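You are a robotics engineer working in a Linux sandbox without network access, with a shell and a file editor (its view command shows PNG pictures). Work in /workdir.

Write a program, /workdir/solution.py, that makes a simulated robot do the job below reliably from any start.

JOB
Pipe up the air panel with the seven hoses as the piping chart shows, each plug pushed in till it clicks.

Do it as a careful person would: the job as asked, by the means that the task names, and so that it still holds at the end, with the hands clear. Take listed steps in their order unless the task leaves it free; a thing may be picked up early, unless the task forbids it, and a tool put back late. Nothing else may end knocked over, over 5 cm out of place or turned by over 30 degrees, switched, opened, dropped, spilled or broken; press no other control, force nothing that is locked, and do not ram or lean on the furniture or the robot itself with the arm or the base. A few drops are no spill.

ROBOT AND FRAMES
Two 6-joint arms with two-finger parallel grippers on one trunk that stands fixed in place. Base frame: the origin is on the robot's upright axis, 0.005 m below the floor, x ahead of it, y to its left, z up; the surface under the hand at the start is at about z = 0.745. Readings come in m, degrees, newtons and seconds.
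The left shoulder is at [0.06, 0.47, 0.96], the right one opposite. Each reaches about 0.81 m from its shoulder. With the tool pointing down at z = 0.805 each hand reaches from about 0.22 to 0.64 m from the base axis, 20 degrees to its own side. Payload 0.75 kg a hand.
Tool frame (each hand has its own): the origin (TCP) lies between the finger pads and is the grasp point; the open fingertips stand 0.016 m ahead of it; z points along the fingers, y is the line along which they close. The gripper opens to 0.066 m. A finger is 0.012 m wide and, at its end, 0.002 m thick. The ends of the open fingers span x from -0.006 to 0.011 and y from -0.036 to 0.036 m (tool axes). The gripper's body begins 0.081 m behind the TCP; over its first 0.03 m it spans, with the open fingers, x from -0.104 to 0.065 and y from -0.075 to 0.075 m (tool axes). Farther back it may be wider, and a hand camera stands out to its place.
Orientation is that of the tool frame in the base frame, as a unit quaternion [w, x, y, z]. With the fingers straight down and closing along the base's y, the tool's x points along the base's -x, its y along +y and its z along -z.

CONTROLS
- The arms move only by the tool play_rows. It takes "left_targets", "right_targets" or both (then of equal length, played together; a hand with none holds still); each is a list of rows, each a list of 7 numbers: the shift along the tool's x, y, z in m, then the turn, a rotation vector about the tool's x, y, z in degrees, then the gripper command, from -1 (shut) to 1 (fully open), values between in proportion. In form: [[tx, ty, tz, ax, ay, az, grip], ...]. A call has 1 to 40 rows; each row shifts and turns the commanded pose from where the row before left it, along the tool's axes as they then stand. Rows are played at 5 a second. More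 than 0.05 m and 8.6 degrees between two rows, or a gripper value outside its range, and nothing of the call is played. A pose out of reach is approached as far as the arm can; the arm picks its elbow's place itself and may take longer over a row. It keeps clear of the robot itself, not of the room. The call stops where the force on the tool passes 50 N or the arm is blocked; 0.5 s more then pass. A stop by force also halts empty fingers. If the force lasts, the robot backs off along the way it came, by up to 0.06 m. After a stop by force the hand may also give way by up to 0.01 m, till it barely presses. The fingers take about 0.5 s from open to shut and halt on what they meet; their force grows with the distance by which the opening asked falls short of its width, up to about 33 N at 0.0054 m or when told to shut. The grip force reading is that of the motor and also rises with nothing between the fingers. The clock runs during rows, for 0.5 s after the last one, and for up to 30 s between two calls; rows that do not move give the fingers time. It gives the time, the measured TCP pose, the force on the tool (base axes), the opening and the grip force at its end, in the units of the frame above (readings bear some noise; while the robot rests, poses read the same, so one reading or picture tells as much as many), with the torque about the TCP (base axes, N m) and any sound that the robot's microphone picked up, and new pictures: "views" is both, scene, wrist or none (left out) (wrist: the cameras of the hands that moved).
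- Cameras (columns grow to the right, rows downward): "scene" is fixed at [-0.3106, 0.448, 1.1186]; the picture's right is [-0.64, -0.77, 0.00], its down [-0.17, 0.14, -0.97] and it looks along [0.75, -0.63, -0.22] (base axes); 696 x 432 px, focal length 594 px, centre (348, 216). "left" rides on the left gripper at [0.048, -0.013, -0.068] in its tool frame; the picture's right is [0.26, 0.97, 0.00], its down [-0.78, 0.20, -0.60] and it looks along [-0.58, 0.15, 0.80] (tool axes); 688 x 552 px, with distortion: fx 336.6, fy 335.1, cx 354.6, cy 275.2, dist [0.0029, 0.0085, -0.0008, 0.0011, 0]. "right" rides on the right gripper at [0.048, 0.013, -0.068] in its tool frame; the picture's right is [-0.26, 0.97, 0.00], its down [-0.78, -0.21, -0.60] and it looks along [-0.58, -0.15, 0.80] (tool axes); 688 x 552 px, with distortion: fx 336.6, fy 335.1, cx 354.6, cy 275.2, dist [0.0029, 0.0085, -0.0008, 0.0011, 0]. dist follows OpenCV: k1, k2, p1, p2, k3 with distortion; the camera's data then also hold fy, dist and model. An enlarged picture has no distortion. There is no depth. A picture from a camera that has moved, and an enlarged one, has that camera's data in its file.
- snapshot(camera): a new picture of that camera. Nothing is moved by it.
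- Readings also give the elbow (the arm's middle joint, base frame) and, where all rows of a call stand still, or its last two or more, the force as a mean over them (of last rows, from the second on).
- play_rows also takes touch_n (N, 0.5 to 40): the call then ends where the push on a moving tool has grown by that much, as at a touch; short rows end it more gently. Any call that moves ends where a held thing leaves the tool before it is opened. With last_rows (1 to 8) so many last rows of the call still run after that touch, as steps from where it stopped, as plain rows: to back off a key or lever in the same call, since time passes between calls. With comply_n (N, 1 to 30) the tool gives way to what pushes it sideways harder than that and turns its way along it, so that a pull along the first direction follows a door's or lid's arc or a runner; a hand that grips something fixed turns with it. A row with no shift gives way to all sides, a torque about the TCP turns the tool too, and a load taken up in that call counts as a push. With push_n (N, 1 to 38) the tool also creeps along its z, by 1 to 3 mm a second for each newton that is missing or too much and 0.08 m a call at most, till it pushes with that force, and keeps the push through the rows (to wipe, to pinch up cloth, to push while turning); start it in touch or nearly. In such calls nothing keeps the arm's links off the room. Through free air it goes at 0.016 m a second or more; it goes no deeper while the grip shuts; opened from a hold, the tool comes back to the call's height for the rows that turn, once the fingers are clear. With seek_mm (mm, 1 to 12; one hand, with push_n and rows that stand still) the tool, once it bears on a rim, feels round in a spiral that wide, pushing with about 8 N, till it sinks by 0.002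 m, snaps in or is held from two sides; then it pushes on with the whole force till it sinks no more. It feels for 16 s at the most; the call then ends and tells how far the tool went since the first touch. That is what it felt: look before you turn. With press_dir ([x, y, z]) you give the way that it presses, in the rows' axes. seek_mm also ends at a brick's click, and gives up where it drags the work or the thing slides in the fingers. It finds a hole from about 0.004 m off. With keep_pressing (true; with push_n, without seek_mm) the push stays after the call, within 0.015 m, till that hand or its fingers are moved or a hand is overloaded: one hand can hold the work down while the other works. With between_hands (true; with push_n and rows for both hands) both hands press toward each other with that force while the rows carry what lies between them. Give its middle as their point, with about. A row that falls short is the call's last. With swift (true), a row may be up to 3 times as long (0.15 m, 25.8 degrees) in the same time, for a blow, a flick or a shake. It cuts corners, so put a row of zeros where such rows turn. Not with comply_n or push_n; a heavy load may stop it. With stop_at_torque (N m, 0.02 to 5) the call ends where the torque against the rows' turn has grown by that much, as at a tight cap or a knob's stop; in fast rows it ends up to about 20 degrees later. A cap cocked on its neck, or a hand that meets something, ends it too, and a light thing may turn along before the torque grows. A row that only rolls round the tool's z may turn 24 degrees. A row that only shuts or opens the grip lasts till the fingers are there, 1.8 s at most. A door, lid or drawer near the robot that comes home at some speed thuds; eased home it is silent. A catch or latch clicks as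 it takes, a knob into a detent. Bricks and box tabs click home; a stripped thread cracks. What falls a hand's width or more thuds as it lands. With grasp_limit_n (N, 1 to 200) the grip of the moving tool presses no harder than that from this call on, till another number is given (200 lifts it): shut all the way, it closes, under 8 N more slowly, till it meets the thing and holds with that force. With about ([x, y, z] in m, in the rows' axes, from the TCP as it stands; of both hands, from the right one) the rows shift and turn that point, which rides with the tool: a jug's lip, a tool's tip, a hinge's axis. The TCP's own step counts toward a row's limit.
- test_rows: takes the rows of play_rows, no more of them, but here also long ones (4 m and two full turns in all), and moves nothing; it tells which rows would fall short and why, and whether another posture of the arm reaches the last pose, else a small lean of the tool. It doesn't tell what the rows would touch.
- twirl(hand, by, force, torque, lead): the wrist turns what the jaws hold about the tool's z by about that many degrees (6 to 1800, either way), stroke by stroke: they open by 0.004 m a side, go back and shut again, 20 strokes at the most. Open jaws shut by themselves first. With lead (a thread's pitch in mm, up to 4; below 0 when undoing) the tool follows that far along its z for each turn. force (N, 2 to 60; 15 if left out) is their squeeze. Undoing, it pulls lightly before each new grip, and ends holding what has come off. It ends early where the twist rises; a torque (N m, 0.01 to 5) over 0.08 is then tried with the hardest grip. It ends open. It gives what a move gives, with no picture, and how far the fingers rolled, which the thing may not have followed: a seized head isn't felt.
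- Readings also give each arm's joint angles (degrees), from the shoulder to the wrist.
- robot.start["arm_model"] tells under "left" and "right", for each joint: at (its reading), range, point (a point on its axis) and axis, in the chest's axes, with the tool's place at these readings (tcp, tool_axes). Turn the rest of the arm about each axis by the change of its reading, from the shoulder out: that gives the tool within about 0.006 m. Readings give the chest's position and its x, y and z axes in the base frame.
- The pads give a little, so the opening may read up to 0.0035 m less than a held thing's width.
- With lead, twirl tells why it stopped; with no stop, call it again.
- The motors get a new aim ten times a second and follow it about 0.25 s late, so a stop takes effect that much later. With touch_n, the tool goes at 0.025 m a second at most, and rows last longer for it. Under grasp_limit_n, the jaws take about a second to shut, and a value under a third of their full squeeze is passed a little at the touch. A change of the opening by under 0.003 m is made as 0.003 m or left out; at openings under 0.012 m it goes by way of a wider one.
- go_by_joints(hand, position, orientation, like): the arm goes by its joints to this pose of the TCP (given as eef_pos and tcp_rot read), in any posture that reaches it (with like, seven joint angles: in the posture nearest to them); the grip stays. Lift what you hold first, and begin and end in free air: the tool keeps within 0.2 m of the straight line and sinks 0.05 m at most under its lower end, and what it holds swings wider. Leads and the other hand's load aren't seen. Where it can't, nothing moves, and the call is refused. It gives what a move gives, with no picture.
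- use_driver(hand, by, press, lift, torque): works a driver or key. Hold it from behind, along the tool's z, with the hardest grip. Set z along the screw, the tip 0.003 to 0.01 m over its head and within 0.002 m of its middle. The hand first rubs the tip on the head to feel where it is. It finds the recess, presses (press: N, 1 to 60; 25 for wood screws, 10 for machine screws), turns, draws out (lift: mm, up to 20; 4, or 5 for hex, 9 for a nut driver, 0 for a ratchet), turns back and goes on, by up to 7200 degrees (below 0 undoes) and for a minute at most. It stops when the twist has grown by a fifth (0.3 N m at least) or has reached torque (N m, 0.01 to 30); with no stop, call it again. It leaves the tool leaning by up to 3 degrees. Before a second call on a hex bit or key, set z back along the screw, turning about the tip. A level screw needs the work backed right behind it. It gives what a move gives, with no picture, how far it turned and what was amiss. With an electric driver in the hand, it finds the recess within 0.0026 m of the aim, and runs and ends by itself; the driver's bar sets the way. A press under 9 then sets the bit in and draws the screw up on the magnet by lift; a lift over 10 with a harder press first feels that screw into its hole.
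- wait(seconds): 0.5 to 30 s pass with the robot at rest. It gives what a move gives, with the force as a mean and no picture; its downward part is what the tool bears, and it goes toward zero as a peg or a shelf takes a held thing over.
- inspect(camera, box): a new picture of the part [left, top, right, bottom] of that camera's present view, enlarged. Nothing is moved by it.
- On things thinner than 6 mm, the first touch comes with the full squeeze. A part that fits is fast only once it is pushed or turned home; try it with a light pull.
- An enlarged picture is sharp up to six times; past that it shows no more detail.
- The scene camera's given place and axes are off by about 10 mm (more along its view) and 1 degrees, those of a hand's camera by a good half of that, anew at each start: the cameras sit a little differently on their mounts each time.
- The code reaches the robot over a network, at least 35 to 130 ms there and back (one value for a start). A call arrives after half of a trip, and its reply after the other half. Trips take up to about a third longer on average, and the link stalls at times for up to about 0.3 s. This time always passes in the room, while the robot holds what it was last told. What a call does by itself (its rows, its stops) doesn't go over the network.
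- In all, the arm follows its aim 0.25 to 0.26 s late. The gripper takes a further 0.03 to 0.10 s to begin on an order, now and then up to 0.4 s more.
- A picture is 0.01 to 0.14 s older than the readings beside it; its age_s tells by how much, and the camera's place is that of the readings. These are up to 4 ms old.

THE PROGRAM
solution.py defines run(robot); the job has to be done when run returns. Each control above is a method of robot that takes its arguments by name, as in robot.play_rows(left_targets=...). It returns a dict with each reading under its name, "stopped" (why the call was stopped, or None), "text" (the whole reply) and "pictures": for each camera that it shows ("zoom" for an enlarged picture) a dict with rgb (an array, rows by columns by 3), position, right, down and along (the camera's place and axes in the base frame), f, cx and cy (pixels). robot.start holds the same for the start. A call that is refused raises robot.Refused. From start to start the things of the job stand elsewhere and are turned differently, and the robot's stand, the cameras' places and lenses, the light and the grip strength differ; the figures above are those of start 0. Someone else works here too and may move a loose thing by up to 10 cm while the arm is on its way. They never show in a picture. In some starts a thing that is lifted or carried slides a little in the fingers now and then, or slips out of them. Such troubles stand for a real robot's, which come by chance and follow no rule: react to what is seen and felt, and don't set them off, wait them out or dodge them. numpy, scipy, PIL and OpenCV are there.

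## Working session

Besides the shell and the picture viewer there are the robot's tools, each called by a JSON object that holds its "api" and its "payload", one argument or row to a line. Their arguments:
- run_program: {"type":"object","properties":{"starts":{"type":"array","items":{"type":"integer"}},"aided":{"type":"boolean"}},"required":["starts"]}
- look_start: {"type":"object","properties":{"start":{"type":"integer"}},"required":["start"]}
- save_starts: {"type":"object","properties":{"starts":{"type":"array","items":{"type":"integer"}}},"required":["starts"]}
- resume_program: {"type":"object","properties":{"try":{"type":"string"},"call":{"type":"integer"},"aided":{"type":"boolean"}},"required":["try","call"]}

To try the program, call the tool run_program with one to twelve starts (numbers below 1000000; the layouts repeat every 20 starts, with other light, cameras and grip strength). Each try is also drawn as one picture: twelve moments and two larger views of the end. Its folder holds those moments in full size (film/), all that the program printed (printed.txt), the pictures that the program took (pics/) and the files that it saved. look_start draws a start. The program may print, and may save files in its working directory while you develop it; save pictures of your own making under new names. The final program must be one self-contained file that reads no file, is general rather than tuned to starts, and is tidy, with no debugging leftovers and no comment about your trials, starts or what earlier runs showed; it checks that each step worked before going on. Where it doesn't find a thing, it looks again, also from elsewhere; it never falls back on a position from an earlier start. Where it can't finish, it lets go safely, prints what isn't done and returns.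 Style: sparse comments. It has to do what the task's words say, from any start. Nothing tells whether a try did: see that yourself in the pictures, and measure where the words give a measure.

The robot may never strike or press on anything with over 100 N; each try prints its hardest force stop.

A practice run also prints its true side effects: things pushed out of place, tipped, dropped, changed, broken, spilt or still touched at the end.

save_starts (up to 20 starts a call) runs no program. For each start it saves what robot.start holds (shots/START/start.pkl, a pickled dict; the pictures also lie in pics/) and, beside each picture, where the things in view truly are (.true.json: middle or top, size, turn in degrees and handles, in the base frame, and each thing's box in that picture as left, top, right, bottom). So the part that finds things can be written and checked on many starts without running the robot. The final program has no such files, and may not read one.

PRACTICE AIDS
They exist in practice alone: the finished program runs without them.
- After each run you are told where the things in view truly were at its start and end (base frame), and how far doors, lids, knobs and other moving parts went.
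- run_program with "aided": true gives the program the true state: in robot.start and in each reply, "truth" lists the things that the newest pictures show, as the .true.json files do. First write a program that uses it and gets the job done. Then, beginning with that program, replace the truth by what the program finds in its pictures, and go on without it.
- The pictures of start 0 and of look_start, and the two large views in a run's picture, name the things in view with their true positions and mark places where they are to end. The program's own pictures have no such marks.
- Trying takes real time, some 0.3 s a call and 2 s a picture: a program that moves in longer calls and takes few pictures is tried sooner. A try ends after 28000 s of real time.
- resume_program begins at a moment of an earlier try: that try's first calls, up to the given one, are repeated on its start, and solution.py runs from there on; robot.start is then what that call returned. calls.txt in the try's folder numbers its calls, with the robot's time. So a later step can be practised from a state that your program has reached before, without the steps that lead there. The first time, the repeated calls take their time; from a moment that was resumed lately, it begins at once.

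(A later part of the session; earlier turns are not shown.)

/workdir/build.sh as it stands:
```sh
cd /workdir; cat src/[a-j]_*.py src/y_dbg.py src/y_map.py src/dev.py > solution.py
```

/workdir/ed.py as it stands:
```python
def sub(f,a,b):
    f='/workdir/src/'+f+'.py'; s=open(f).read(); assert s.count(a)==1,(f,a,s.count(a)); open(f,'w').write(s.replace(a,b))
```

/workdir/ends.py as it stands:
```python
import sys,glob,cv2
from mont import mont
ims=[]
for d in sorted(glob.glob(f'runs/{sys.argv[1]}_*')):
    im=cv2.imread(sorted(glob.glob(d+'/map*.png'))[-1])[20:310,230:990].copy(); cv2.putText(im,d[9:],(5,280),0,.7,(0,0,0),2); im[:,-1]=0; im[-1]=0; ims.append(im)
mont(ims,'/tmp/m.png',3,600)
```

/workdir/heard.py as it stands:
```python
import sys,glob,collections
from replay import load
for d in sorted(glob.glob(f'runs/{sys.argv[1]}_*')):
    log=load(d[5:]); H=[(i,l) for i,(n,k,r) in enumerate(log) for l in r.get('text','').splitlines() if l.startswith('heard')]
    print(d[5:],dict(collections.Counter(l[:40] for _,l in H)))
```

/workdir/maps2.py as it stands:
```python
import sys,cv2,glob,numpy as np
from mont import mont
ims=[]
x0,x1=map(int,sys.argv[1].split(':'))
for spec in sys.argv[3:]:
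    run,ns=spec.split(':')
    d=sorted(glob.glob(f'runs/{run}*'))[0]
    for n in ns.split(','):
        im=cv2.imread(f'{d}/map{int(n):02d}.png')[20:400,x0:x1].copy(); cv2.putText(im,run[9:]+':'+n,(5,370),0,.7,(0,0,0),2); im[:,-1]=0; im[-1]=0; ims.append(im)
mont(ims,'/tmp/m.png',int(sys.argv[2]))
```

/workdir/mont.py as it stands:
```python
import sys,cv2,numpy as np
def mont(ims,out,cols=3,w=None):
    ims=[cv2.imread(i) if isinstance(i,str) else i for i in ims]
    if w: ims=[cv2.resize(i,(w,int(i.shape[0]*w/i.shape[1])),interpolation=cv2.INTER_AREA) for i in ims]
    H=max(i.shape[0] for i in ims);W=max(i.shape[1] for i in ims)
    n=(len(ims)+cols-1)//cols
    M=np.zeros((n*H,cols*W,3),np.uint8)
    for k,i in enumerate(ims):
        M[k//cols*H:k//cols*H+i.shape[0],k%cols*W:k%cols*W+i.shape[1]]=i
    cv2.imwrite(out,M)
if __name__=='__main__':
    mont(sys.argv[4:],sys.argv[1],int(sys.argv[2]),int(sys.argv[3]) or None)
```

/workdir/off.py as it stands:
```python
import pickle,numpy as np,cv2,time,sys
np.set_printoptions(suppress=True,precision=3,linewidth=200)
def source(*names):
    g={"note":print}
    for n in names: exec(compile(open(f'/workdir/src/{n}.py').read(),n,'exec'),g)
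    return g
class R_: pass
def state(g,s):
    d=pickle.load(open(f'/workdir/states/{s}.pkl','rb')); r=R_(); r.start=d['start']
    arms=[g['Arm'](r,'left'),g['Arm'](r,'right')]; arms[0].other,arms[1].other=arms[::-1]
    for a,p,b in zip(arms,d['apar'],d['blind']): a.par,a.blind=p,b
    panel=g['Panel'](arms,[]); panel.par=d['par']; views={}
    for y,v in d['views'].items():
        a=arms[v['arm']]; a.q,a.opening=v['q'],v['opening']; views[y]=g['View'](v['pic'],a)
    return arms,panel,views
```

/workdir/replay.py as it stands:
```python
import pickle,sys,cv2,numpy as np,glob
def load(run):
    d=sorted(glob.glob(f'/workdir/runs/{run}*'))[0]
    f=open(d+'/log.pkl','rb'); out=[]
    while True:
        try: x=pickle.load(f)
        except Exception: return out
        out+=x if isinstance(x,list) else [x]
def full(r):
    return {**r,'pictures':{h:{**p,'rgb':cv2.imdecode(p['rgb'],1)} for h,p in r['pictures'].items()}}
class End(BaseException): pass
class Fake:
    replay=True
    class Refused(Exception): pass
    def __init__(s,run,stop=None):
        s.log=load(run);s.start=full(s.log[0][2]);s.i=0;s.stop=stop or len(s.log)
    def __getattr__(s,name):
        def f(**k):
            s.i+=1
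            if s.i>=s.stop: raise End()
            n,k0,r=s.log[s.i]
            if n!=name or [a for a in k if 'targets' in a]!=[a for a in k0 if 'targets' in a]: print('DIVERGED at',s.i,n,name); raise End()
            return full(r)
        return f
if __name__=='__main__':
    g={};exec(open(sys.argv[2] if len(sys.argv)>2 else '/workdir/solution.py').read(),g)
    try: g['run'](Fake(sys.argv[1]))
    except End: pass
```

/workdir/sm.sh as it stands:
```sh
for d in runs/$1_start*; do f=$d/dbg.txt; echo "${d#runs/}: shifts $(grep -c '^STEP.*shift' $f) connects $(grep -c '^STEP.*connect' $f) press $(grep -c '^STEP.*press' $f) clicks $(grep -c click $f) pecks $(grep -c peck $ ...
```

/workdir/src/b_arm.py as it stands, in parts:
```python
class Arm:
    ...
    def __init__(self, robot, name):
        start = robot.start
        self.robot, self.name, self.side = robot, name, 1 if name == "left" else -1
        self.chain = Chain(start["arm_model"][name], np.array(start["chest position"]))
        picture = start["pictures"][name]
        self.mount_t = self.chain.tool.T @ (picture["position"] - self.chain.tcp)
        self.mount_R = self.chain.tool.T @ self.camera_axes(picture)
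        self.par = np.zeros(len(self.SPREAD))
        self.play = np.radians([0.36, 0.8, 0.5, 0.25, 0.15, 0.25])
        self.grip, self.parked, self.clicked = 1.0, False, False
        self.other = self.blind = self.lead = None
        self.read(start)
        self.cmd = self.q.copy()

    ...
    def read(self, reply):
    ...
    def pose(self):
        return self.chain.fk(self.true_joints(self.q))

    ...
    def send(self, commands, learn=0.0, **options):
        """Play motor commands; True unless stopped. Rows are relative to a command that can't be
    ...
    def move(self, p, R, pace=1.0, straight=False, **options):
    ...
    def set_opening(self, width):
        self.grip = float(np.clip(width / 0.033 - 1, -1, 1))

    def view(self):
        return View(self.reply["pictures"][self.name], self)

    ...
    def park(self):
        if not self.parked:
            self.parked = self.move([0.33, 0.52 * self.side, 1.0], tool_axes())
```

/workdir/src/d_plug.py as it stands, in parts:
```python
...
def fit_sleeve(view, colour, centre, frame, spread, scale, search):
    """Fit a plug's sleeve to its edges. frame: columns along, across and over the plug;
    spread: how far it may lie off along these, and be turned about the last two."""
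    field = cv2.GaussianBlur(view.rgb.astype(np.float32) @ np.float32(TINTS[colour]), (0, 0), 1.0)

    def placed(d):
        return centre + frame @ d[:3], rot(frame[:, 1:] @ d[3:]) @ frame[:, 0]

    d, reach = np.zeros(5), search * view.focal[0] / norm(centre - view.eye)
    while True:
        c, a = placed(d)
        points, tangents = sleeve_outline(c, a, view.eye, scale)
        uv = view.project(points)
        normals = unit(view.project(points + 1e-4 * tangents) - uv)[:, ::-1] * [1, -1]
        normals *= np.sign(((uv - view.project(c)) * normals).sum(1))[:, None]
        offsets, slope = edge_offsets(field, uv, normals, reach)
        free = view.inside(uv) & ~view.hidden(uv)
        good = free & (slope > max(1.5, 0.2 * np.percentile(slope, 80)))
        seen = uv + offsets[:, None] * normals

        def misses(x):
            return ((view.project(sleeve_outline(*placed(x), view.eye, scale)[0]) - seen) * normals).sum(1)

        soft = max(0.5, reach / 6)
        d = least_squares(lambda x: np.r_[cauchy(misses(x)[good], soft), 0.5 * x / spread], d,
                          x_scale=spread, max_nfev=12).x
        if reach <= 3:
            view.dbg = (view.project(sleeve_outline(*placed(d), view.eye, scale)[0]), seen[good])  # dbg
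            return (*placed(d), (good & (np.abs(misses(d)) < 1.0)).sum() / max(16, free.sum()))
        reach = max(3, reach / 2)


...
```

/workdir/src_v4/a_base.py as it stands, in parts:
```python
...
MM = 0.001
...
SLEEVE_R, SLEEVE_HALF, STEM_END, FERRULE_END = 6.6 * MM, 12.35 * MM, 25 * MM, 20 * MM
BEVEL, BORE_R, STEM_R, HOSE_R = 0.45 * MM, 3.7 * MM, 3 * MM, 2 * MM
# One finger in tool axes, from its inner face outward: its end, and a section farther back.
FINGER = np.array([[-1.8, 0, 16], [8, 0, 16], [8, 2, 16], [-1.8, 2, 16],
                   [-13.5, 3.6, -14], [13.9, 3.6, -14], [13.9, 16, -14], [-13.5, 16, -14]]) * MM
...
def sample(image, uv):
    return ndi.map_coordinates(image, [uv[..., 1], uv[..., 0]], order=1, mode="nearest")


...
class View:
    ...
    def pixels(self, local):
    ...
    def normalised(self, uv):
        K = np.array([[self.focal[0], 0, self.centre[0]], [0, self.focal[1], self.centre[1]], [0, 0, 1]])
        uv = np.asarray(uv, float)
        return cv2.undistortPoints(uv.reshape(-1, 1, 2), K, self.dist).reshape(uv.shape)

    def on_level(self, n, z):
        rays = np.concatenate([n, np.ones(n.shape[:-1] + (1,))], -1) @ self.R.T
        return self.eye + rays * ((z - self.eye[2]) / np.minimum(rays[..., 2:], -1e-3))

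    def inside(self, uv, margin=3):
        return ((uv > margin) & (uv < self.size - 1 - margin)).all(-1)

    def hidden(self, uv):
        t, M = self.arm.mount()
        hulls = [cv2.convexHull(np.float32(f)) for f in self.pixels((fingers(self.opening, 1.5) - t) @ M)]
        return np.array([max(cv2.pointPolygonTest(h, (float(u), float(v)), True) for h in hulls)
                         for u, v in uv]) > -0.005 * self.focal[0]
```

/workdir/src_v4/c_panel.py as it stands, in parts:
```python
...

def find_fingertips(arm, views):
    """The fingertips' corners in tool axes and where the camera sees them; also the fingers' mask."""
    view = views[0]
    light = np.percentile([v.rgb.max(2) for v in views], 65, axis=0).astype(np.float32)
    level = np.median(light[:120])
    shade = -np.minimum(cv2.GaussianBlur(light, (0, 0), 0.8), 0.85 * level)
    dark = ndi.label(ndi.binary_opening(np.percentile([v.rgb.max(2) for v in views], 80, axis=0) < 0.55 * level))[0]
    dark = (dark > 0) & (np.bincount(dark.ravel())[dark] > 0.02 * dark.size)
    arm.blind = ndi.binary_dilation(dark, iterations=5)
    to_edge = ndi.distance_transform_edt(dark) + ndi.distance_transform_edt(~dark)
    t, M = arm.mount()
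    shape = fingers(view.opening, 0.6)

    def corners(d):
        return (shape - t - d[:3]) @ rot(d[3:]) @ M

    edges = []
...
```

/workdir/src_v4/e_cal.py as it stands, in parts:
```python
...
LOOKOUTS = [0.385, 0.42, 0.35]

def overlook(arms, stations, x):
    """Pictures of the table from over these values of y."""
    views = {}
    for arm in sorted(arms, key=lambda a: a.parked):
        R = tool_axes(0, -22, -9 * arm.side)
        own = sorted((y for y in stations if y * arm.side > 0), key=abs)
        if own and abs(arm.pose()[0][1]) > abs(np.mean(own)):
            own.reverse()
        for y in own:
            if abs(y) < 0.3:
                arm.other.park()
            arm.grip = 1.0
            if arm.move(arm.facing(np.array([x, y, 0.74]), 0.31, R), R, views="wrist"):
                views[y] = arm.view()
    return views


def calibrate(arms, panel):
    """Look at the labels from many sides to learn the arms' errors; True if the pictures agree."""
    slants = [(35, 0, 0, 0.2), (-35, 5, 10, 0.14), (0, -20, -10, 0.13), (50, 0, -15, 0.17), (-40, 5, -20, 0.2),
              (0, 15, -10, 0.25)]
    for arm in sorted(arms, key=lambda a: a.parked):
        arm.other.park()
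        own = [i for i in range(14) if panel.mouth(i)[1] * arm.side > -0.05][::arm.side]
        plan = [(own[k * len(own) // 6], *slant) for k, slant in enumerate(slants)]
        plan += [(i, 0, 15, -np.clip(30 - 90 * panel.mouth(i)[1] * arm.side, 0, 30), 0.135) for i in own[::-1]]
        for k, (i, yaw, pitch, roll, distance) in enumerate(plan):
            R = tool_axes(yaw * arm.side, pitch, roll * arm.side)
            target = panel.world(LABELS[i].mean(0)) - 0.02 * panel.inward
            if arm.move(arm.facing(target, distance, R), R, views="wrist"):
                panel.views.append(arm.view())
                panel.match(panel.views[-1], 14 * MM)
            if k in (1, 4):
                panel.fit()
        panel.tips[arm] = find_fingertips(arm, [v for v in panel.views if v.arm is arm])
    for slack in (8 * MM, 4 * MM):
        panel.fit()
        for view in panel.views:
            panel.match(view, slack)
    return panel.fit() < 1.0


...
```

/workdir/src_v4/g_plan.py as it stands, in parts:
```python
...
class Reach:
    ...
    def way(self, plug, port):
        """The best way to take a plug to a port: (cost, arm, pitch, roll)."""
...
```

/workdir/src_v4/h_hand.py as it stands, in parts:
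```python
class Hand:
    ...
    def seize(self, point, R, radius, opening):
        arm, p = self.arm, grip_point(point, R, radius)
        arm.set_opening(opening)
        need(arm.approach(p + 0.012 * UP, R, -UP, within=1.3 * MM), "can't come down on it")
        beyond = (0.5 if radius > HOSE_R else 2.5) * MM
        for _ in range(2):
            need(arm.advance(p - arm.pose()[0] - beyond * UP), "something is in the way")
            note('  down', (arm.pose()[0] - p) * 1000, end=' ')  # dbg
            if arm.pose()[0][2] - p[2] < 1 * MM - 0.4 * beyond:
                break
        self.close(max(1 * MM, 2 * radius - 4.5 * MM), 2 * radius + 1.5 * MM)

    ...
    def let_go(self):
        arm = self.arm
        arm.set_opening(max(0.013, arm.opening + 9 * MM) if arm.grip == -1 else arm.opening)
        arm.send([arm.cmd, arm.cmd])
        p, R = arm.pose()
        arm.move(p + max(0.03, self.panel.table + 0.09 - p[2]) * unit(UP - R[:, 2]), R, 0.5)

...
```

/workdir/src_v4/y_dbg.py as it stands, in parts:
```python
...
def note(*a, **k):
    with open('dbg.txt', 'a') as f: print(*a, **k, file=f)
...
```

```bash
cd /workdir && python - <<'E'
from ed import sub
sub('a_base', """BEVEL, BORE_R, STEM_R, HOSE_R = 0.45 * MM, 3.7 * MM, 3 * MM, 2 * MM
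""", """BEVEL, BORE_R, STEM_R, HOSE_R = 0.45 * MM, 3.7 * MM, 3 * MM, 2 * MM
PINCH = 12 * MM  # the opening as read with a sleeve between the pads
""")
sub('a_base', """    def on_level(self, n, z):
        rays = np.concatenate([n, np.ones(n.shape[:-1] + (1,))], -1) @ self.R.T
""", """    def on_level(self, n, z):
        rays = np.insert(n, 2, 1.0, -1) @ self.R.T
""")
sub('a_base', """        return np.array([max(cv2.pointPolygonTest(h, (float(u), float(v)), True) for h in hulls)
                         for u, v in uv]) > -0.005 * self.focal[0]
""", """        behind = np.array([max(cv2.pointPolygonTest(h, (float(u), float(v)), True) for h in hulls)
                           for u, v in uv]) > -0.005 * self.focal[0]
        if self.arm.pinch and abs(self.opening - PINCH) < 2 * MM:
            whole, mask = self.arm.pinch
            behind |= sample(mask, whole.pixels(np.insert(self.normalised(uv), 2, 1.0, -1))) > 0.5
        return behind
""")
sub('b_arm', "self.other = self.blind = self.lead = None", "self.other = self.blind = self.pinch = self.lead = None")
sub('c_panel', '''def find_fingertips(arm, views):
    """The fingertips' corners in tool axes and where the camera sees them; also the fingers' mask."""
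    view = views[0]
    light = np.percentile([v.rgb.max(2) for v in views], 65, axis=0).astype(np.float32)
    level = np.median(light[:120])
    shade = -np.minimum(cv2.GaussianBlur(light, (0, 0), 0.8), 0.85 * level)
    dark = ndi.label(ndi.binary_opening(np.percentile([v.rgb.max(2) for v in views], 80, axis=0) < 0.55 * level))[0]
    dark = (dark > 0) & (np.bincount(dark.ravel())[dark] > 0.02 * dark.size)
''', '''def finger_mask(views):
    """The large patches that stay dark from picture to picture."""
    light = np.percentile([v.rgb.max(2) for v in views], 80, axis=0)
    dark = ndi.label(ndi.binary_opening(light < 0.53 * np.median(light[:120])))[0]
    return (dark > 0) & (np.bincount(dark.ravel())[dark] > 0.02 * dark.size)


def find_fingertips(arm, views):
    """The fingertips' corners in tool axes and where the camera sees them."""
    view, dark = views[0], finger_mask(views)
    light = np.percentile([v.rgb.max(2) for v in views], 65, axis=0).astype(np.float32)
    shade = -np.minimum(cv2.GaussianBlur(light, (0, 0), 0.8), 0.85 * np.median(light[:120]))
''')
sub('e_cal', '''def overlook(arms, stations, x):''', '''def overlook(arms, stations, x, opening=0.066):''')
sub('e_cal', '''            arm.grip = 1.0
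''', '''            arm.set_opening(opening)
''')
sub('e_cal', '''def calibrate(arms, panel):''', '''def learn_pinch(arm):
    """See what the fingers hide from the camera when they stand as they do round a plug."""
    arm.open_to(PINCH)
    views = list(overlook([arm], np.array([0.31, 0.42]) * arm.side, LOOKOUTS[-1], PINCH).values())
    if views:
        arm.pinch = views[0], np.float32(ndi.binary_dilation(finger_mask(views), iterations=2))
        cv2.imwrite('pinch_%s.jpg' % arm.name, np.uint8(views[0].rgb[..., ::-1] * 0.7 + arm.pinch[1][..., None] * [0, 0, 70])); note('  pinch', [v.opening for v in views])  # dbg
    arm.open_to(0.066)


def calibrate(arms, panel):''')
sub('e_cal', '''        arm.other.park()
        own = [i''', '''        arm.other.park()
        learn_pinch(arm)
        own = [i''')
sub('b_arm', '''    def view(self):''', '''    def open_to(self, width):
        self.set_opening(width)
        return self.send([self.cmd, self.cmd])

    def view(self):''')
sub('h_hand', '''        arm.set_opening(max(0.013, arm.opening + 9 * MM) if arm.grip == -1 else arm.opening)
        arm.send([arm.cmd, arm.cmd])
''', '''        arm.open_to(max(0.013, arm.opening + 9 * MM) if arm.grip == -1 else arm.opening)
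''')
sub('d_plug', '''    d, reach = np.zeros(5), search''', '''    d, visible, reach = np.zeros(5), [], search''')
sub('d_plug', '''        free = view.inside(uv) & ~view.hidden(uv)
        good = free & (slope > max(1.5, 0.2 * np.percentile(slope, 80)))
        seen = uv + offsets[:, None] * normals
''', '''        free, seen = view.inside(uv) & ~view.hidden(uv), uv + offsets[:, None] * normals
        good = free & ~view.hidden(seen) & (slope > max(1.5, 0.2 * np.percentile(slope, 80)))
        visible.append(free.sum())
''')
sub('d_plug', '''            return (*placed(d), (good & (np.abs(misses(d)) < 1.0)).sum() / max(16, free.sum()))
''', '''            agreeing = (good & (np.abs(misses(d)) < 1.0)).sum()
            return (*placed(d), (agreeing + 2) / (max(visible[0], visible[-1]) + 3))
''')
E
cat > t_h2.py <<'E'
from off import *
import glob,scipy.ndimage as ndi
new=source('a_base','b_arm','c_panel','d_plug')
old={'note':print}
for n in ('a_base','b_arm','c_panel','d_plug'): exec(open(f'src_v4/{n}.py').read(),old)
unit=new['unit']
class A:
    def mount(s): return s.m
def V(G,d,a):
    v=G['View'].__new__(G['View']); v.__dict__.update(d); v.arm=a; return v
allr=[]
for f in sorted(glob.glob('held/'+sys.argv[1]+'*')):
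  E=pickle.load(open(f,'rb'))
  for name in ('left','right'):
    es=[e for e in E if e['name']==name]
    a=A(); a.m=es[0]['mount']
    ims=np.float32([cv2.GaussianBlur(e['full']['rgb'],(0,0),.7) for e in es[:24]]); ims/=np.median(ims[:,:120],axis=(1,2))[:,None,None]
    dark=(ims.max(3).max(0)<.6)&((np.ptp(ims,axis=3)/(ims.max(3)+.08)).max(0)<.42)
    a.pinch=V(new,es[0]['full'],a),np.float32(ndi.binary_dilation(ndi.binary_opening(dark,iterations=3),iterations=3))
    rows=[]
    for i,e in enumerate(es):
        if 'bore' in e and len(sys.argv)<3: continue
        p,R=e['pose']; hold=e['hold']
        centre,axis=p+R@(hold[0]*[1,0,1]),R@unit(hold[1]*[1,0,1]); frame=np.array([axis,R[:,1],np.cross(axis,R[:,1])]).T
        row=[]
        for G in (old,new):
            c,ax,q=G['find_sleeve'](V(G,e['zoom'],a),e['colour'],centre,frame,[0.004,0.0002,0.002,0.08,0.012],e['scale'])
            row.append([*((c+.025*ax-centre-.025*axis)@frame*1e3),ax@frame[:,2]*57.3,q])
        row=np.array(row); rows.append(row)
        if np.abs(row[0]-row[1])[1:3].max()>.5 or row[1,-1]<.6: print('   ',i,row[0].round(2),row[1].round(2))
    rows=np.array(rows); print(f[5:-4],name,(a.m[0]*1000).round(),'new mean',rows[:,1].mean(0).round(2),'sd',rows[:,1].std(0).round(2),'old q',rows[:,0,-1].mean().round(2))
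E
python t_h2.py 027_start21; python t_h2.py 021
```

```text
    6 [ 0.31  0.49 -0.9  -2.42  0.7 ] [ 0.34  0.26 -0.32 -1.33  0.83]
    8 [ -0.72   0.17  -8.62 -17.21   0.25] [ 0.61  0.52  1.14 -0.42  0.84]
    11 [  0.11   0.16  -5.   -10.22   0.42] [ 0.63  0.39  0.66 -0.31  0.84]
    18 [ -0.16   0.1   -9.18 -16.96   0.39] [ 1.27  0.27  0.58 -0.09  0.89]
    19 [ -0.25   0.15  -8.3  -15.51   0.39] [0.95 0.34 0.7  0.14 0.89]
    20 [ -0.6    0.15  -6.93 -14.84   0.5 ] [ 0.87  0.32  0.81 -0.27  0.94]
    22 [ -0.63   0.15  -6.09 -11.36   0.42] [ 0.21  0.4  -0.05 -0.19  0.94]
    27 [-0.26  0.28  0.24  0.03  0.35] [-1.33  0.68  9.03 16.01  0.84]
    34 [ -0.66   0.12  -6.23 -11.18   0.37] [0.05 0.36 0.13 0.16 0.89]
    35 [ -0.21   0.12  -6.32 -10.42   0.42] [ 0.38  0.5  -0.9  -0.76  0.94]
    40 [-0.12  0.23 -0.04 -0.32  0.4 ] [-0.28  0.53  5.1   9.34  0.89]
    41 [ -0.29   0.44  -7.14 -10.24   0.55] [ 0.61  0.2  -2.77 -1.31  0.89]
    48 [  0.26   0.09  -7.85 -13.45   0.37] [ 1.29  0.35 -0.13  0.54  0.83]
    49 [ -0.33   0.2   -7.07 -13.54   0.37] [ 0.79  0.24 -0.48 -1.47  0.94]
    50 [  0.01   0.11  -8.61 -15.16   0.26] [ 1.08  0.19 -0.27 -0.97  0.83]
    51 [  1.13   0.02  -9.76 -16.82   0.29] [2.18 0.19 0.92 0.78 0.83]
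    54 [ -1.16   0.3   -6.4  -12.28   0.5 ] [-0.2   0.29 -0.92 -1.69  0.89]
    61 [-0.87  1.22 -4.42 -9.47  0.6 ] [-0.34  0.15 -0.63 -2.31  0.94]
    68 [ -0.92   0.42  -6.2  -11.92   0.5 ] [-0.06  0.16 -1.25 -2.5   0.89]
    75 [ -1.05   0.29  -5.62 -10.95   0.5 ] [-0.02  0.28  0.26  0.78  0.78]
    77 [0.08 0.37 0.18 0.83 0.38] [-0.3   0.45  5.08  9.44  0.74]
027_start21 left [ 38. -19. -65.] new mean [0.44 0.32 0.86 1.03 0.86] sd [0.65 0.13 2.35 4.02 0.06] old q 0.5
027_start21 right [ 52.  15. -82.] new mean [0.72 0.04 0.61 0.57 0.9 ] sd [0.71 0.22 0.74 0.88 0.03] old q 0.99
    6 [-0.44 -0.01  4.45  8.88  0.54] [-0.17  0.08  4.46  9.59  0.56]
021_start12 left [ 48. -12. -67.] new mean [-0.15  0.2   1.    0.96  0.87] sd [0.74 0.15 1.22 2.94 0.11] old q 0.92
021_start12 right [ 50.  10. -71.] new mean [0.81 0.06 0.57 1.19 0.89] sd [0.45 0.08 0.31 0.36 0.05] old q 0.94
021_start14 left [ 46. -14. -61.] new mean [0.48 0.09 1.17 0.07 0.86] sd [1.3  0.12 0.9  0.84 0.09] old q 0.95
021_start14 right [ 35.  10. -55.] new mean [ 0.59 -0.18  0.57  0.7   0.86] sd [0.93 0.16 0.35 0.99 0.03] old q 0.9
021_start15 left [ 49. -20. -72.] new mean [ 0.17  0.24  0.88 -0.55  0.82] sd [1.11 0.16 0.85 1.58 0.09] old q 0.87
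021_start15 right [ 44.  10. -63.] new mean [-0.56 -0.02  0.17 -0.27  0.88] sd [2.13 0.04 0.6  1.54 0.08] old q 0.96
021_start16 left [ 49.  -7. -64.] new mean [ 0.45  0.18  0.67 -0.33  0.88] sd [0.96 0.19 1.14 2.31 0.03] old q 0.99
021_start16 right [ 41.   9. -70.] new mean [ 0.23 -0.21  0.1  -0.7   0.89] sd [1.15 0.19 0.94 1.63 0.06] old q 0.94
021_start17 left [ 38. -13. -62.] new mean [0.96 0.09 0.69 0.96 0.88] sd [0.89 0.09 0.24 0.82 0.06] old q 0.92
021_start17 right [ 49.  18. -78.] new mean [ 0.81 -0.02  1.23  1.87  0.93] sd [0.99 0.17 0.44 0.42 0.02] old q 0.99
021_start18 left [ 59. -15. -76.] new mean [1.18 0.01 1.28 0.79 0.9 ] sd [1.19 0.12 0.96 1.81 0.06] old q 0.97
021_start18 right [ 48.  14. -67.] new mean [0.54 0.05 0.74 1.28 0.9 ] sd [1.03 0.07 0.35 0.53 0.05] old q 0.96
021_start19 left [ 52. -11. -73.] new mean [0.73 0.16 0.58 0.38 0.92] sd [0.59 0.09 0.67 0.95 0.03] old q 0.98
021_start19 right [ 45.  13. -64.] new mean [ 0.3  -0.07 -0.05  0.69  0.91] sd [0.35 0.16 0.57 0.44 0.04] old q 0.96
021_start20 left [ 43. -14. -65.] new mean [1.28 0.12 1.32 0.86 0.89] sd [0.6  0.24 0.45 0.61 0.04] old q 0.95
021_start20 right [ 47.  11. -66.] new mean [ 0.54 -0.01  0.11  0.13  0.87] sd [0.44 0.12 0.75 1.94 0.07] old q 0.93
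021_start22 left [ 42.  -8. -60.] new mean [0.46 0.13 0.52 0.28 0.9 ] sd [0.38 0.21 0.37 1.42 0.04] old q 0.94
021_start22 right [ 45.  11. -67.] new mean [ 0.98 -0.22  1.4   1.01  0.87] sd [0.91 0.23 0.46 0.48 0.02] old q 0.97
```

```bash
cd /workdir && python - <<'E'
import replay
for i,(n,k,r) in enumerate(replay.load('027_start24')):
    if 'thud' in r.get('text',''): print(i,n,r['time_s'],[l for l in r['text'].splitlines() if 'heard' in l or 'eef' in l or 'width' in l])
E
grep STEP runs/027_start24/dbg.txt | cut -c1-100; python heard.py 021; python heard.py 022; cat /tmp/dumph.txt | wc -l
```

```text
200 play_rows 392.0 ['left_eef_pos: [0.3343, 0.5217, 0.9988]', 'left_gripper_width: 0.0661', 'right_eef_pos: [0.4786, -0.3197, 0.8241]', 'right_gripper_width: 0.021', 'heard: thud']
STEP 1 76 call 38 shift yellow [4, 2] left hose [391. 453.] -> [361. 528.] 0.034
STEP 2 108 call 51 connect blue [498. 257.] 25 to 0 left 15 0 sure 61
STEP 3 154 call 80 connect blue [536. 213.] 20 to 1 left 15 0 sure 99
STEP 4 195 call 106 shift blue [3, 8] left hose [346.  45.] -> [286.  45.] 0.034
STEP 5 230 call 121 shift yellow [7, 9] right hose [ 294. -147.] -> [264.  18.] 0.034
STEP 6 262 call 135 connect yellow [357.  12.] 5 to 7 left 15 0 sure 99
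STEP 7 310 call 161 connect yellow [381. -84.] -85 to 9 right 15 0 sure 99
STEP 8 361 call 188 shift green [13, 11] right plug [ 500. -109.] -> [ 485. -319.] 0.085
STEP 9 397 call 203 shift green [11, 13] right hose [ 449. -124.] -> [344. -34.] 0.034
STEP 10 431 call 218 connect red [ 496. -199.] -35 to 10 right 15 0 sure 99
STEP 11 474 call 242 connect red [ 493. -266.] -60 to 12 right 15 0 sure 99
STEP 12 520 call 268 connect green [ 448. -253.] -45 to 13 right 15 0 sure 99
STEP 13 572 call 297 connect green [387. -10.] 95 to 11 right 15 0 sure 99
STEP 14 631 call 327 shift yellow [6, 5] left hose [442. 236.] -> [337. 221.] 0.034
STEP 15 660 call 340 connect yellow [344. 191.] -80 to 6 left 15 0 sure 99
STEP 16 707 call 366 shift yellow [5, 6] left hose [491. 188.] -> [506. 233.] 0.034
STEP 17 734 call 379 connect yellow [524. 193.] -80 to 5 left 15 0 sure 99
STEP 18 779 call 405 connect blue [472.  91.] 5 to 3 left 15 0 sure 99
STEP 19 822 call 429 connect blue [459.  22.] -60 to 8 left 20 0 sure 99
STEP 20 882 call 461 connect yellow [451. 400.] -50 to 4 left 15 0 sure 99
STEP 21 929 call 488 connect yellow [480. 391.] 60 to 2 left 15 0 sure 99
021_start12 {'heard: snap': 14}
021_start14 {'heard: snap': 14}
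021_start15 {'heard: snap': 14}
021_start16 {'heard: snap': 14}
021_start17 {'heard: snap': 14}
021_start18 {'heard: snap': 14}
021_start19 {'heard: snap': 14}
021_start20 {'heard: snap': 14}
021_start22 {'heard: snap': 14}
022_start27 {'heard: snap': 14}
022_start29 {'heard: snap': 14}
022_start33 {'heard: snap': 14}
022_start35 {'heard: snap': 14}
022_start37 {'heard: snap': 14}
022_start38 {'heard: snap': 14}
022_start39 {'heard: snap': 14}
022_start40 {'heard: snap': 14}
022_start42 {'heard: snap': 14}
5
```

```bash
cd /workdir && pkill -f xargs; pkill -f dumph.py; python - <<'E'
import replay
for i,(n,k,r) in enumerate(replay.load('027_start24')):
    if 190<=i<=202 and n=='play_rows': print(i,r['time_s'],r['right_eef_pos'],r['right_gripper_width'],r['right_force'],len(k.get('right_targets',[])))
E
python maps2.py 500:1200 2 027_start24:8,9
```

```text
190 375.2 [0.485, -0.1077, 0.8683] 0.03 [-3.4, -4.5, 0.0] 16
191 376.7 [0.5006, -0.1129, 0.7956] 0.03 [-0.3, 1.2, 1.4] 5
193 379.4 [0.4968, -0.1102, 0.7605] 0.0221 [1.1, 1.1, 2.2] 9
194 380.5 [0.4973, -0.1108, 0.7483] 0.0218 [-0.7, -0.1, 3.1] 3
195 381.5 [0.4974, -0.1108, 0.7482] 0.0118 [-2.1, 0.2, 2.5] 1
196 383.5 [0.4983, -0.11, 0.8148] 0.0118 [1.4, -0.5, -2.5] 7
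197 386.7 [0.4839, -0.3193, 0.819] 0.0118 [4.2, 2.2, -1.6] 13
198 388.9 [0.4857, -0.3209, 0.7522] 0.0118 [0.2, 0.1, 1.3] 8
199 390.0 [0.4861, -0.3208, 0.752] 0.021 [0.2, 1.0, 1.9] 2
200 392.0 [0.4786, -0.3197, 0.8241] 0.021 [3.2, 0.8, -1.9] 6
201 394.0 [0.3295, -0.319, 0.9554] 0.0661 [3.3, 2.3, -0.4] 7
202 395.8 [0.3305, -0.1787, 0.9504] 0.0661 [-2.7, -3.1, -0.7] 6
```

View /tmp/m.png

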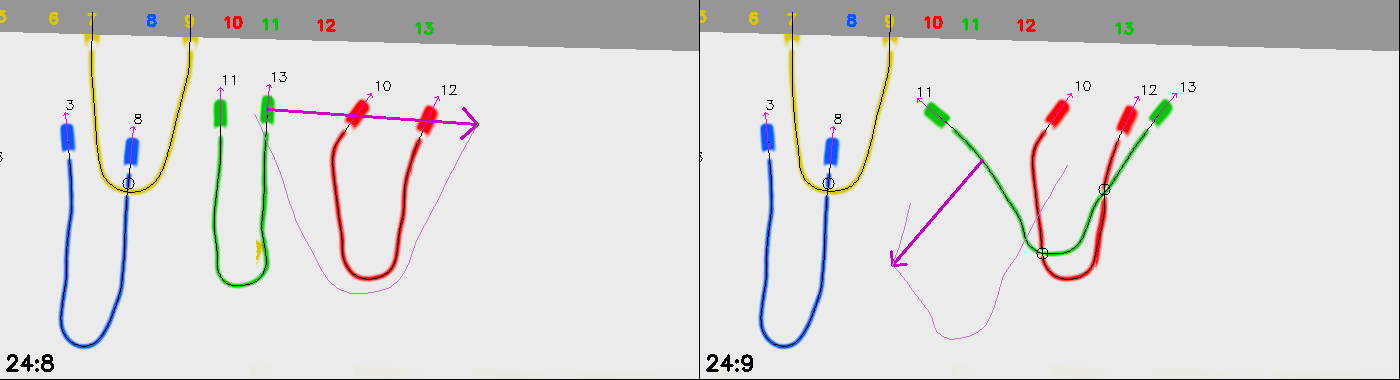

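```bash
cd /workdir && python - <<'E'
from ed import sub
sub('h_hand', '''    def let_go(self):
        arm = self.arm
''', '''    def let_go(self, wider=0.0):
        """Open just enough, then rise, opening so much wider on the way."""
        arm = self.arm
''')
sub('h_hand', '''        p, R = arm.pose()
        arm.move(p + max(0.03''', '''        if wider:
            arm.set_opening(arm.opening + wider)
        p, R = arm.pose()
        arm.move(p + max(0.03''')
sub('h_hand', '''move.turned, move.height)
        self.let_go()''', '''move.turned, move.height)
        self.let_go(9 * MM if move.plug else 0.0)''')
E
sh build.sh && python -c "import solution" && rm -rf runs/00* runs/01[0-9]*
```

```text
(no output)
```

{"api": "run_program", "payload": {
  "starts": [21,15,34,36,41,43]
}}

```text
start 21: the program ran to its end; ended at 1146 s after 579 calls; force stops 0; side effects: none; picture: runs/028_start21/film.png
truly, at the start (base frame, m): blue hose middle [0.346, 0.159, 0.743]; blue plug middle [0.459, 0.11, 0.745], turned -112.0 degrees; blue plug middle [0.404, 0.063, 0.745], turned -147.0 degrees; blue hose middle [0.379, 0.301, 0.741]; blue plug middle [0.504, 0.323, 0.745], turned -96.0 degrees; blue plug middle [0.483, 0.291, 0.745], turned -71.0 degrees; yellow hose middle [0.427, 0.374, 0.741]; yellow plug middle [0.479, 0.438, 0.745], turned -61.0 degrees; yellow plug middle [0.523, 0.412, 0.745], turned -70.0 degrees; yellow hose middle [0.339, -0.06, 0.741]; yellow plug middle [0.448, -0.071, 0.745], turned -82.0 degrees; yellow plug middle [0.396, -0.05, 0.745], turned -72.0 degrees; yellow hose middle [0.441, 0.149, 0.741]; yellow plug middle [0.521, 0.198, 0.745], turned -72.0 degrees; yellow plug middle [0.536, 0.152, 0.745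], turned -73.0 degrees; red hose middle [0.367, -0.132, 0.743]
truly, at the end (base frame, m): blue hose middle [0.464, 0.187, 0.751]; blue plug middle [0.553, 0.312, 0.769], turned -87.0 degrees; blue plug middle [0.566, 0.068, 0.769], turned -88.0 degrees; blue hose middle [0.501, 0.469, 0.75]; blue plug middle [0.546, 0.449, 0.769], turned -88.0 degrees; blue plug middle [0.549, 0.39, 0.769], turned -88.0 degrees; yellow hose middle [0.465, 0.299, 0.757]; yellow plug middle [0.551, 0.351, 0.77], turned -87.0 degrees; yellow plug middle [0.556, 0.261, 0.77], turned -87.0 degrees; yellow hose middle [0.51, 0.072, 0.755]; yellow plug middle [0.563, 0.129, 0.769], turned -87.0 degrees; yellow plug middle [0.568, 0.028, 0.769], turned -87.0 degrees; yellow hose middle [0.47, 0.189, 0.757]; yellow plug middle [0.558, 0.222, 0.77], turned -87.0 degrees; yellow plug middle [0.561, 0.168, 0.769], turned -87.0 degrees; red hose middle [0.473, -0.059, 0.757]
Clicked home: the blue hose from REGULATOR OUT to MANIFOLD IN
Clicked home: the blue hose from MANIFOLD 2 to VALVE P
Clicked home: the yellow hose from MANIFOLD 1 to START 1 IN
Clicked home: the yellow hose from START 1 OUT to START 2 IN
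Clicked home: the yellow hose from START 2 OUT to VALVE X
Clicked home: the red hose from VALVE A to CYLINDER DOWN
Clicked home: the green hose from VALVE B to CYLINDER UP

start 15: the program ran to its end; ended at 1186 s after 638 calls; force stops 0; side effects: none; picture: runs/028_start15/film.png
truly, at the start (base frame, m): blue hose middle [0.315, 0.143, 0.743]; blue plug middle [0.441, 0.149, 0.747], turned -75.0 degrees; blue plug middle [0.41, 0.105, 0.747], turned -86.0 degrees; blue hose middle [0.275, 0.284, 0.743]; blue plug middle [0.382, 0.299, 0.747], turned -99.0 degrees; blue plug middle [0.398, 0.273, 0.747], turned -85.0 degrees; yellow hose middle [0.434, 0.343, 0.743]; yellow plug middle [0.514, 0.365, 0.747], turned -63.0 degrees; yellow plug middle [0.507, 0.274, 0.747], turned -94.0 degrees; yellow hose middle [0.377, -0.039, 0.745]; yellow plug middle [0.447, -0.055, 0.747], turned -122.0 degrees; yellow plug middle [0.475, -0.04, 0.747], turned -92.0 degrees; yellow hose middle [0.406, 0.23, 0.745]; yellow plug middle [0.495, 0.196, 0.747], turned -115.0 degrees; yellow plug middle [0.484, 0.218, 0.747], turned -89.0 degrees; red hose middle [0.441, -0.299, 0.744]
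truly, at the end (base frame, m): blue hose middle [0.439, 0.206, 0.753]; blue plug middle [0.524, 0.33, 0.77], turned -82.0 degrees; blue plug middle [0.551, 0.1, 0.77], turned -84.0 degrees; blue hose middle [0.398, 0.417, 0.755]; blue plug middle [0.508, 0.458, 0.77], turned -83.0 degrees; blue plug middle [0.515, 0.403, 0.77], turned -83.0 degrees; yellow hose middle [0.448, 0.349, 0.763]; yellow plug middle [0.519, 0.366, 0.77], turned -82.0 degrees; yellow hose middle [0.464, 0.096, 0.764]; yellow plug middle [0.544, 0.158, 0.77], turned -81.0 degrees; yellow plug middle [0.555, 0.063, 0.77], turned -84.0 degrees; yellow hose middle [0.449, 0.21, 0.757]; yellow plug middle [0.534, 0.245, 0.77], turned -83.0 degrees; yellow plug middle [0.54, 0.195, 0.77], turned -84.0 degrees; red hose middle [0.467, -0.028, 0.762]; red plug middle [0.56, 0.027, 0.77], turned -83.0 degrees
Clicked home: the blue hose from REGULATOR OUT to MANIFOLD IN
Clicked home: the blue hose from MANIFOLD 2 to VALVE P
Clicked home: the yellow hose from MANIFOLD 1 to START 1 IN
Clicked home: the yellow hose from START 1 OUT to START 2 IN
Clicked home: the yellow hose from START 2 OUT to VALVE X
Clicked home: the red hose from VALVE A to CYLINDER DOWN
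Clicked home: the green hose from VALVE B to CYLINDER UP

start 34: the program ran to its end; ended at 985 s after 529 calls; force stops 0; side effects: none; picture: runs/028_start34/film.png
truly, at the start (base frame, m): blue hose middle [0.343, -0.183, 0.735]; blue plug middle [0.446, -0.152, 0.739], turned -79.0 degrees; blue plug middle [0.469, -0.196, 0.739], turned -93.0 degrees; blue hose middle [0.409, 0.184, 0.735]; blue plug middle [0.513, 0.124, 0.739], turned -135.0 degrees; blue plug middle [0.446, 0.062, 0.739], turned -160.0 degrees; yellow hose middle [0.287, 0.077, 0.735]; yellow plug middle [0.333, 0.16, 0.739], turned -37.0 degrees; yellow plug middle [0.361, 0.13, 0.739], turned -44.0 degrees; yellow hose middle [0.314, -0.277, 0.738]; yellow plug middle [0.417, -0.307, 0.739], turned -117.0 degrees; yellow plug middle [0.347, -0.362, 0.739], turned -135.0 degrees; yellow hose middle [0.347, -0.028, 0.735]; yellow plug middle [0.406, 0.048, 0.739], turned -51.0 degrees; yellow plug middle [0.453, -0.043, 0.739], turned -90.0 degrees; red hose middle [0.332, -0.377, 0.735]
truly, at the end (base frame, m): blue hose middle [0.402, -0.058, 0.75]; blue plug middle [0.51, 0.052, 0.763], turned -95.0 degrees; blue plug middle [0.489, -0.188, 0.763], turned -95.0 degrees; blue hose middle [0.404, 0.165, 0.749]; blue plug middle [0.52, 0.186, 0.763], turned -95.0 degrees; blue plug middle [0.516, 0.128, 0.763], turned -95.0 degrees; yellow hose middle [0.421, 0.05, 0.75]; yellow plug middle [0.513, 0.09, 0.763], turned -94.0 degrees; yellow plug middle [0.505, 0.002, 0.763], turned -95.0 degrees; yellow hose middle [0.402, -0.168, 0.75]; yellow plug middle [0.485, -0.226, 0.764], turned -95.0 degrees; yellow hose middle [0.412, -0.05, 0.75]; yellow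 plug middle [0.502, -0.037, 0.763], turned -95.0 degrees; yellow plug middle [0.497, -0.089, 0.763], turned -95.0 degrees; red hose middle [0.381, -0.305, 0.748]; red plug middle [0.483, -0.265, 0.763], turned -95.0 degrees
Clicked home: the blue hose from REGULATOR OUT to MANIFOLD IN
Clicked home: the blue hose from MANIFOLD 2 to VALVE P
Clicked home: the yellow hose from MANIFOLD 1 to START 1 IN
Clicked home: the yellow hose from START 1 OUT to START 2 IN
Clicked home: the yellow hose from START 2 OUT to VALVE X
Clicked home: the red hose from VALVE A to CYLINDER DOWN
Clicked home: the green hose from VALVE B to CYLINDER UP

start 36: the program ran to its end; ended at 1140 s after 608 calls; force stops 0; side effects: none; picture: runs/028_start36/film.png
truly, at the start (base frame, m): blue hose middle [0.369, -0.089, 0.734]; blue plug middle [0.478, -0.072, 0.738], turned -94.0 degrees; blue plug middle [0.49, -0.109, 0.738], turned -94.0 degrees; blue hose middle [0.359, 0.191, 0.734]; blue plug middle [0.482, 0.19, 0.738], turned -103.0 degrees; blue plug middle [0.44, 0.095, 0.738], turned -136.0 degrees; yellow hose middle [0.4, 0.277, 0.735]; yellow plug middle [0.495, 0.3, 0.738], turned -89.0 degrees; yellow plug middle [0.482, 0.236, 0.738], turned -109.0 degrees; yellow hose middle [0.34, -0.315, 0.736]; yellow plug middle [0.42, -0.285, 0.738], turned -88.0 degrees; yellow plug middle [0.435, -0.305, 0.738], turned -71.0 degrees; yellow hose middle [0.37, 0.006, 0.735]; yellow plug middle [0.456, 0.026, 0.738], turned -109.0 degrees; yellow plug middle [0.461, -0.006, 0.738], turned -80.0 degrees; red hose middle [0.29, -0.337, 0.735]
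truly, at the end (base frame, m): blue hose middle [0.446, -0.001, 0.748]; blue plug middle [0.552, 0.105, 0.761], turned -93.0 degrees; blue plug middle [0.537, -0.125, 0.761], turned -94.0 degrees; blue hose middle [0.444, 0.215, 0.747]; blue plug middle [0.56, 0.235, 0.761], turned -93.0 degrees; blue plug middle [0.556, 0.179, 0.762], turned -93.0 degrees; yellow hose middle [0.464, 0.102, 0.748]; yellow plug middle [0.554, 0.142, 0.761], turned -93.0 degrees; yellow plug middle [0.549, 0.058, 0.761], turned -94.0 degrees; yellow hose middle [0.451, -0.103, 0.749]; yellow plug middle [0.54, -0.067, 0.761], turned -93.0 degrees; yellow plug middle [0.535, -0.162, 0.761], turned -94.0 degrees; yellow hose middle [0.456, -0.004, 0.75]; yellow plug middle [0.546, 0.021, 0.761], turned -94.0 degrees; yellow plug middle [0.543, -0.03, 0.761], turned -94.0 degrees; red hose middle [0.451, -0.235, 0.752]
Trying again: the plug isn't where it was
Clicked home: the blue hose from REGULATOR OUT to MANIFOLD IN
Clicked home: the blue hose from MANIFOLD 2 to VALVE P
Clicked home: the yellow hose from MANIFOLD 1 to START 1 IN
Clicked home: the yellow hose from START 1 OUT to START 2 IN
Clicked home: the yellow hose from START 2 OUT to VALVE X
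Clicked home: the red hose from VALVE A to CYLINDER DOWN
Clicked home: the green hose from VALVE B to CYLINDER UP

start 41: the program ran to its end; ended at 1046 s after 551 calls; force stops 0; side effects: none; picture: runs/028_start41/film.png
truly, at the start (base frame, m): blue hose middle [0.346, 0.16, 0.743]; blue plug middle [0.459, 0.11, 0.745], turned -112.0 degrees; blue plug middle [0.403, 0.063, 0.745], turned -149.0 degrees; blue hose middle [0.38, 0.302, 0.741]; blue plug middle [0.505, 0.323, 0.745], turned -99.0 degrees; blue plug middle [0.483, 0.291, 0.745], turned -71.0 degrees; yellow hose middle [0.426, 0.376, 0.741]; yellow plug middle [0.478, 0.436, 0.745], turned -66.0 degrees; yellow plug middle [0.526, 0.408, 0.745], turned -75.0 degrees; yellow hose middle [0.339, -0.061, 0.741]; yellow plug middle [0.449, -0.071, 0.745], turned -77.0 degrees; yellow plug middle [0.394, -0.056, 0.745], turned -78.0 degrees; yellow hose middle [0.441, 0.149, 0.741]; yellow plug middle [0.521, 0.198, 0.745], turned -72.0 degrees; yellow plug middle [0.536, 0.152, 0.745], turned -73.0 degrees; red hose middle [0.366, -0.132, 0.743]
truly, at the end (base frame, m): blue hose middle [0.464, 0.187, 0.752]; blue hose middle [0.433, 0.408, 0.754]; blue plug middle [0.547, 0.448, 0.769], turned -87.0 degrees; blue plug middle [0.549, 0.39, 0.769], turned -87.0 degrees; yellow hose middle [0.465, 0.3, 0.756]; yellow plug middle [0.551, 0.351, 0.77], turned -87.0 degrees; yellow plug middle [0.556, 0.261, 0.769], turned -87.0 degrees; yellow hose middle [0.479, 0.07, 0.756]; yellow plug middle [0.568, 0.028, 0.77], turned -87.0 degrees; yellow hose middle [0.47, 0.189, 0.756]; yellow plug middle [0.558, 0.222, 0.77], turned -87.0 degrees; red hose middle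 [0.473, -0.06, 0.758]; red plug middle [0.569, -0.011, 0.769], turned -86.0 degrees; green hose middle [0.485, -0.14, 0.752]; green plug middle [0.571, -0.05, 0.77], turned -88.0 degrees; swatch pad middle [0.548, -0.76, 0.748], turned -3.0 degrees
Clicked home: the blue hose from REGULATOR OUT to MANIFOLD IN
Clicked home: the blue hose from MANIFOLD 2 to VALVE P
Clicked home: the yellow hose from MANIFOLD 1 to START 1 IN
Clicked home: the yellow hose from START 1 OUT to START 2 IN
Clicked home: the yellow hose from START 2 OUT to VALVE X
Clicked home: the red hose from VALVE A to CYLINDER DOWN
Clicked home: the green hose from VALVE B to CYLINDER UP

start 43: the program ran to its end; ended at 1068 s after 560 calls; force stops 0; side effects: none; picture: runs/028_start43/film.png
truly, at the start (base frame, m): blue hose middle [0.344, -0.193, 0.739]; blue plug middle [0.445, -0.136, 0.743], turned -76.0 degrees; blue plug middle [0.472, -0.214, 0.743], turned -94.0 degrees; blue hose middle [0.388, -0.038, 0.74]; blue plug middle [0.351, 0.07, 0.743], turned 0.0 degrees; blue plug middle [0.443, 0.085, 0.743], turned -16.0 degrees; yellow hose middle [0.303, 0.21, 0.739]; yellow plug middle [0.404, 0.224, 0.743], turned -94.0 degrees; yellow plug middle [0.379, 0.158, 0.743], turned -103.0 degrees; yellow hose middle [0.323, -0.347, 0.741]; yellow plug middle [0.411, -0.295, 0.743], turned -70.0 degrees; yellow plug middle [0.415, -0.368, 0.743], turned -83.0 degrees; yellow hose middle [0.413, -0.038, 0.739]; yellow plug middle [0.494, -0.021, 0.743], turned -88.0 degrees; yellow plug middle [0.51, -0.058, 0.743], turned -103.0 degrees; red hose middle [0.35, -0.417, 0.739]
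truly, at the end (base frame, m): blue hose middle [0.455, -0.052, 0.753]; blue plug middle [0.547, 0.079, 0.767], turned -88.0 degrees; blue plug middle [0.556, -0.168, 0.767], turned -89.0 degrees; blue hose middle [0.429, 0.18, 0.76]; blue plug middle [0.545, 0.158, 0.768], turned 92.0 degrees; blue plug middle [0.543, 0.218, 0.768], turned 92.0 degrees; yellow hose middle [0.459, 0.068, 0.756]; yellow plug middle [0.546, 0.119, 0.768], turned -88.0 degrees; yellow plug middle [0.549, 0.028, 0.768], turned -89.0 degrees; yellow hose middle [0.467, -0.16, 0.755]; yellow plug middle [0.554, -0.106, 0.768], turned -88.0 degrees; yellow plug middle [0.557, -0.208, 0.768], turned -88.0 degrees; yellow hose middle [0.462, -0.04, 0.754]; yellow plug middle [0.551, -0.012, 0.768], turned -88.0 degrees; yellow plug middle [0.552, -0.067, 0.768], turned -88.0 degrees; red hose middle [0.461, -0.299, 0.754]
Clicked home: the blue hose from REGULATOR OUT to MANIFOLD IN
Clicked home: the blue hose from MANIFOLD 2 to VALVE P
Clicked home: the yellow hose from MANIFOLD 1 to START 1 IN
Clicked home: the yellow hose from START 1 OUT to START 2 IN
Clicked home: the yellow hose from START 2 OUT to VALVE X
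Clicked home: the red hose from VALVE A to CYLINDER DOWN
Clicked home: the green hose from VALVE B to CYLINDER UP
```

```bash
cd /workdir; sh sm.sh 028; python heard.py 028; grep -h pinch runs/028*/dbg.txt | tr '\n' ' '; python mont.py /tmp/p.png 4 450 runs/028*/pinch_*.jpg; python ends.py 028; grep -B3 TROUBLE runs/028_start36/dbg.txt | cut -c1-150
```

```text
028_start15: shifts 7 connects 15 press 6 clicks 14 pecks 15 END real 1267 MB 392
   1 c45 connect blue [382. 302.] -10 to 0 left 10 0 sure 80 => GONE 0
028_start21: shifts 8 connects 14 press 0 clicks 14 pecks 17 END real 1207 MB 375
028_start34: shifts 5 connects 14 press 0 clicks 14 pecks 14 END real 1024 MB 466
028_start36: shifts 10 connects 15 press 0 clicks 14 pecks 14 END real 1216 MB 360
   19 c481 connect red [318. -334.] -55 to 10 right 15 0 => TROUBLE the plug isn't where it was  
028_start41: shifts 6 connects 14 press 1 clicks 14 pecks 14 END real 1104 MB 364
028_start43: shifts 5 connects 14 press 1 clicks 14 pecks 14 END real 1109 MB 362
028_start15 {'heard: snap': 14}
028_start21 {'heard: snap': 14}
028_start34 {'heard: snap': 14}
028_start36 {'heard: snap': 14}
028_start41 {'heard: snap': 14}
028_start43 {'heard: snap': 14}
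  pinch [0.0125, 0.0125]   pinch [0.0121, 0.0121]   pinch [0.0114, 0.0114]   pinch [0.0125, 0.0125]   pinch [0.012, 0.012]   pinch [0.0122, 0.0122]   pinch [0.0118, 0.0118]   pinch [0.012, 0.012]   pinch [0.0125, 0.0125]   pinch [0.0114, 0.0114]   pinch [0.0122, 0.0122]   pinch [0.0118, 0.0118]   order [[10, 12]] options [(0.0, 10), (5.9, 12)]
STEP 19 877 call 481 connect red [ 318. -334.] -55 to 10 right 15 0 sure 99
  loose [0. 0. 0.] turn 0.0 tilt 0.0 q 0.04
TROUBLE the plug isn't where it was ['', ''] 
```

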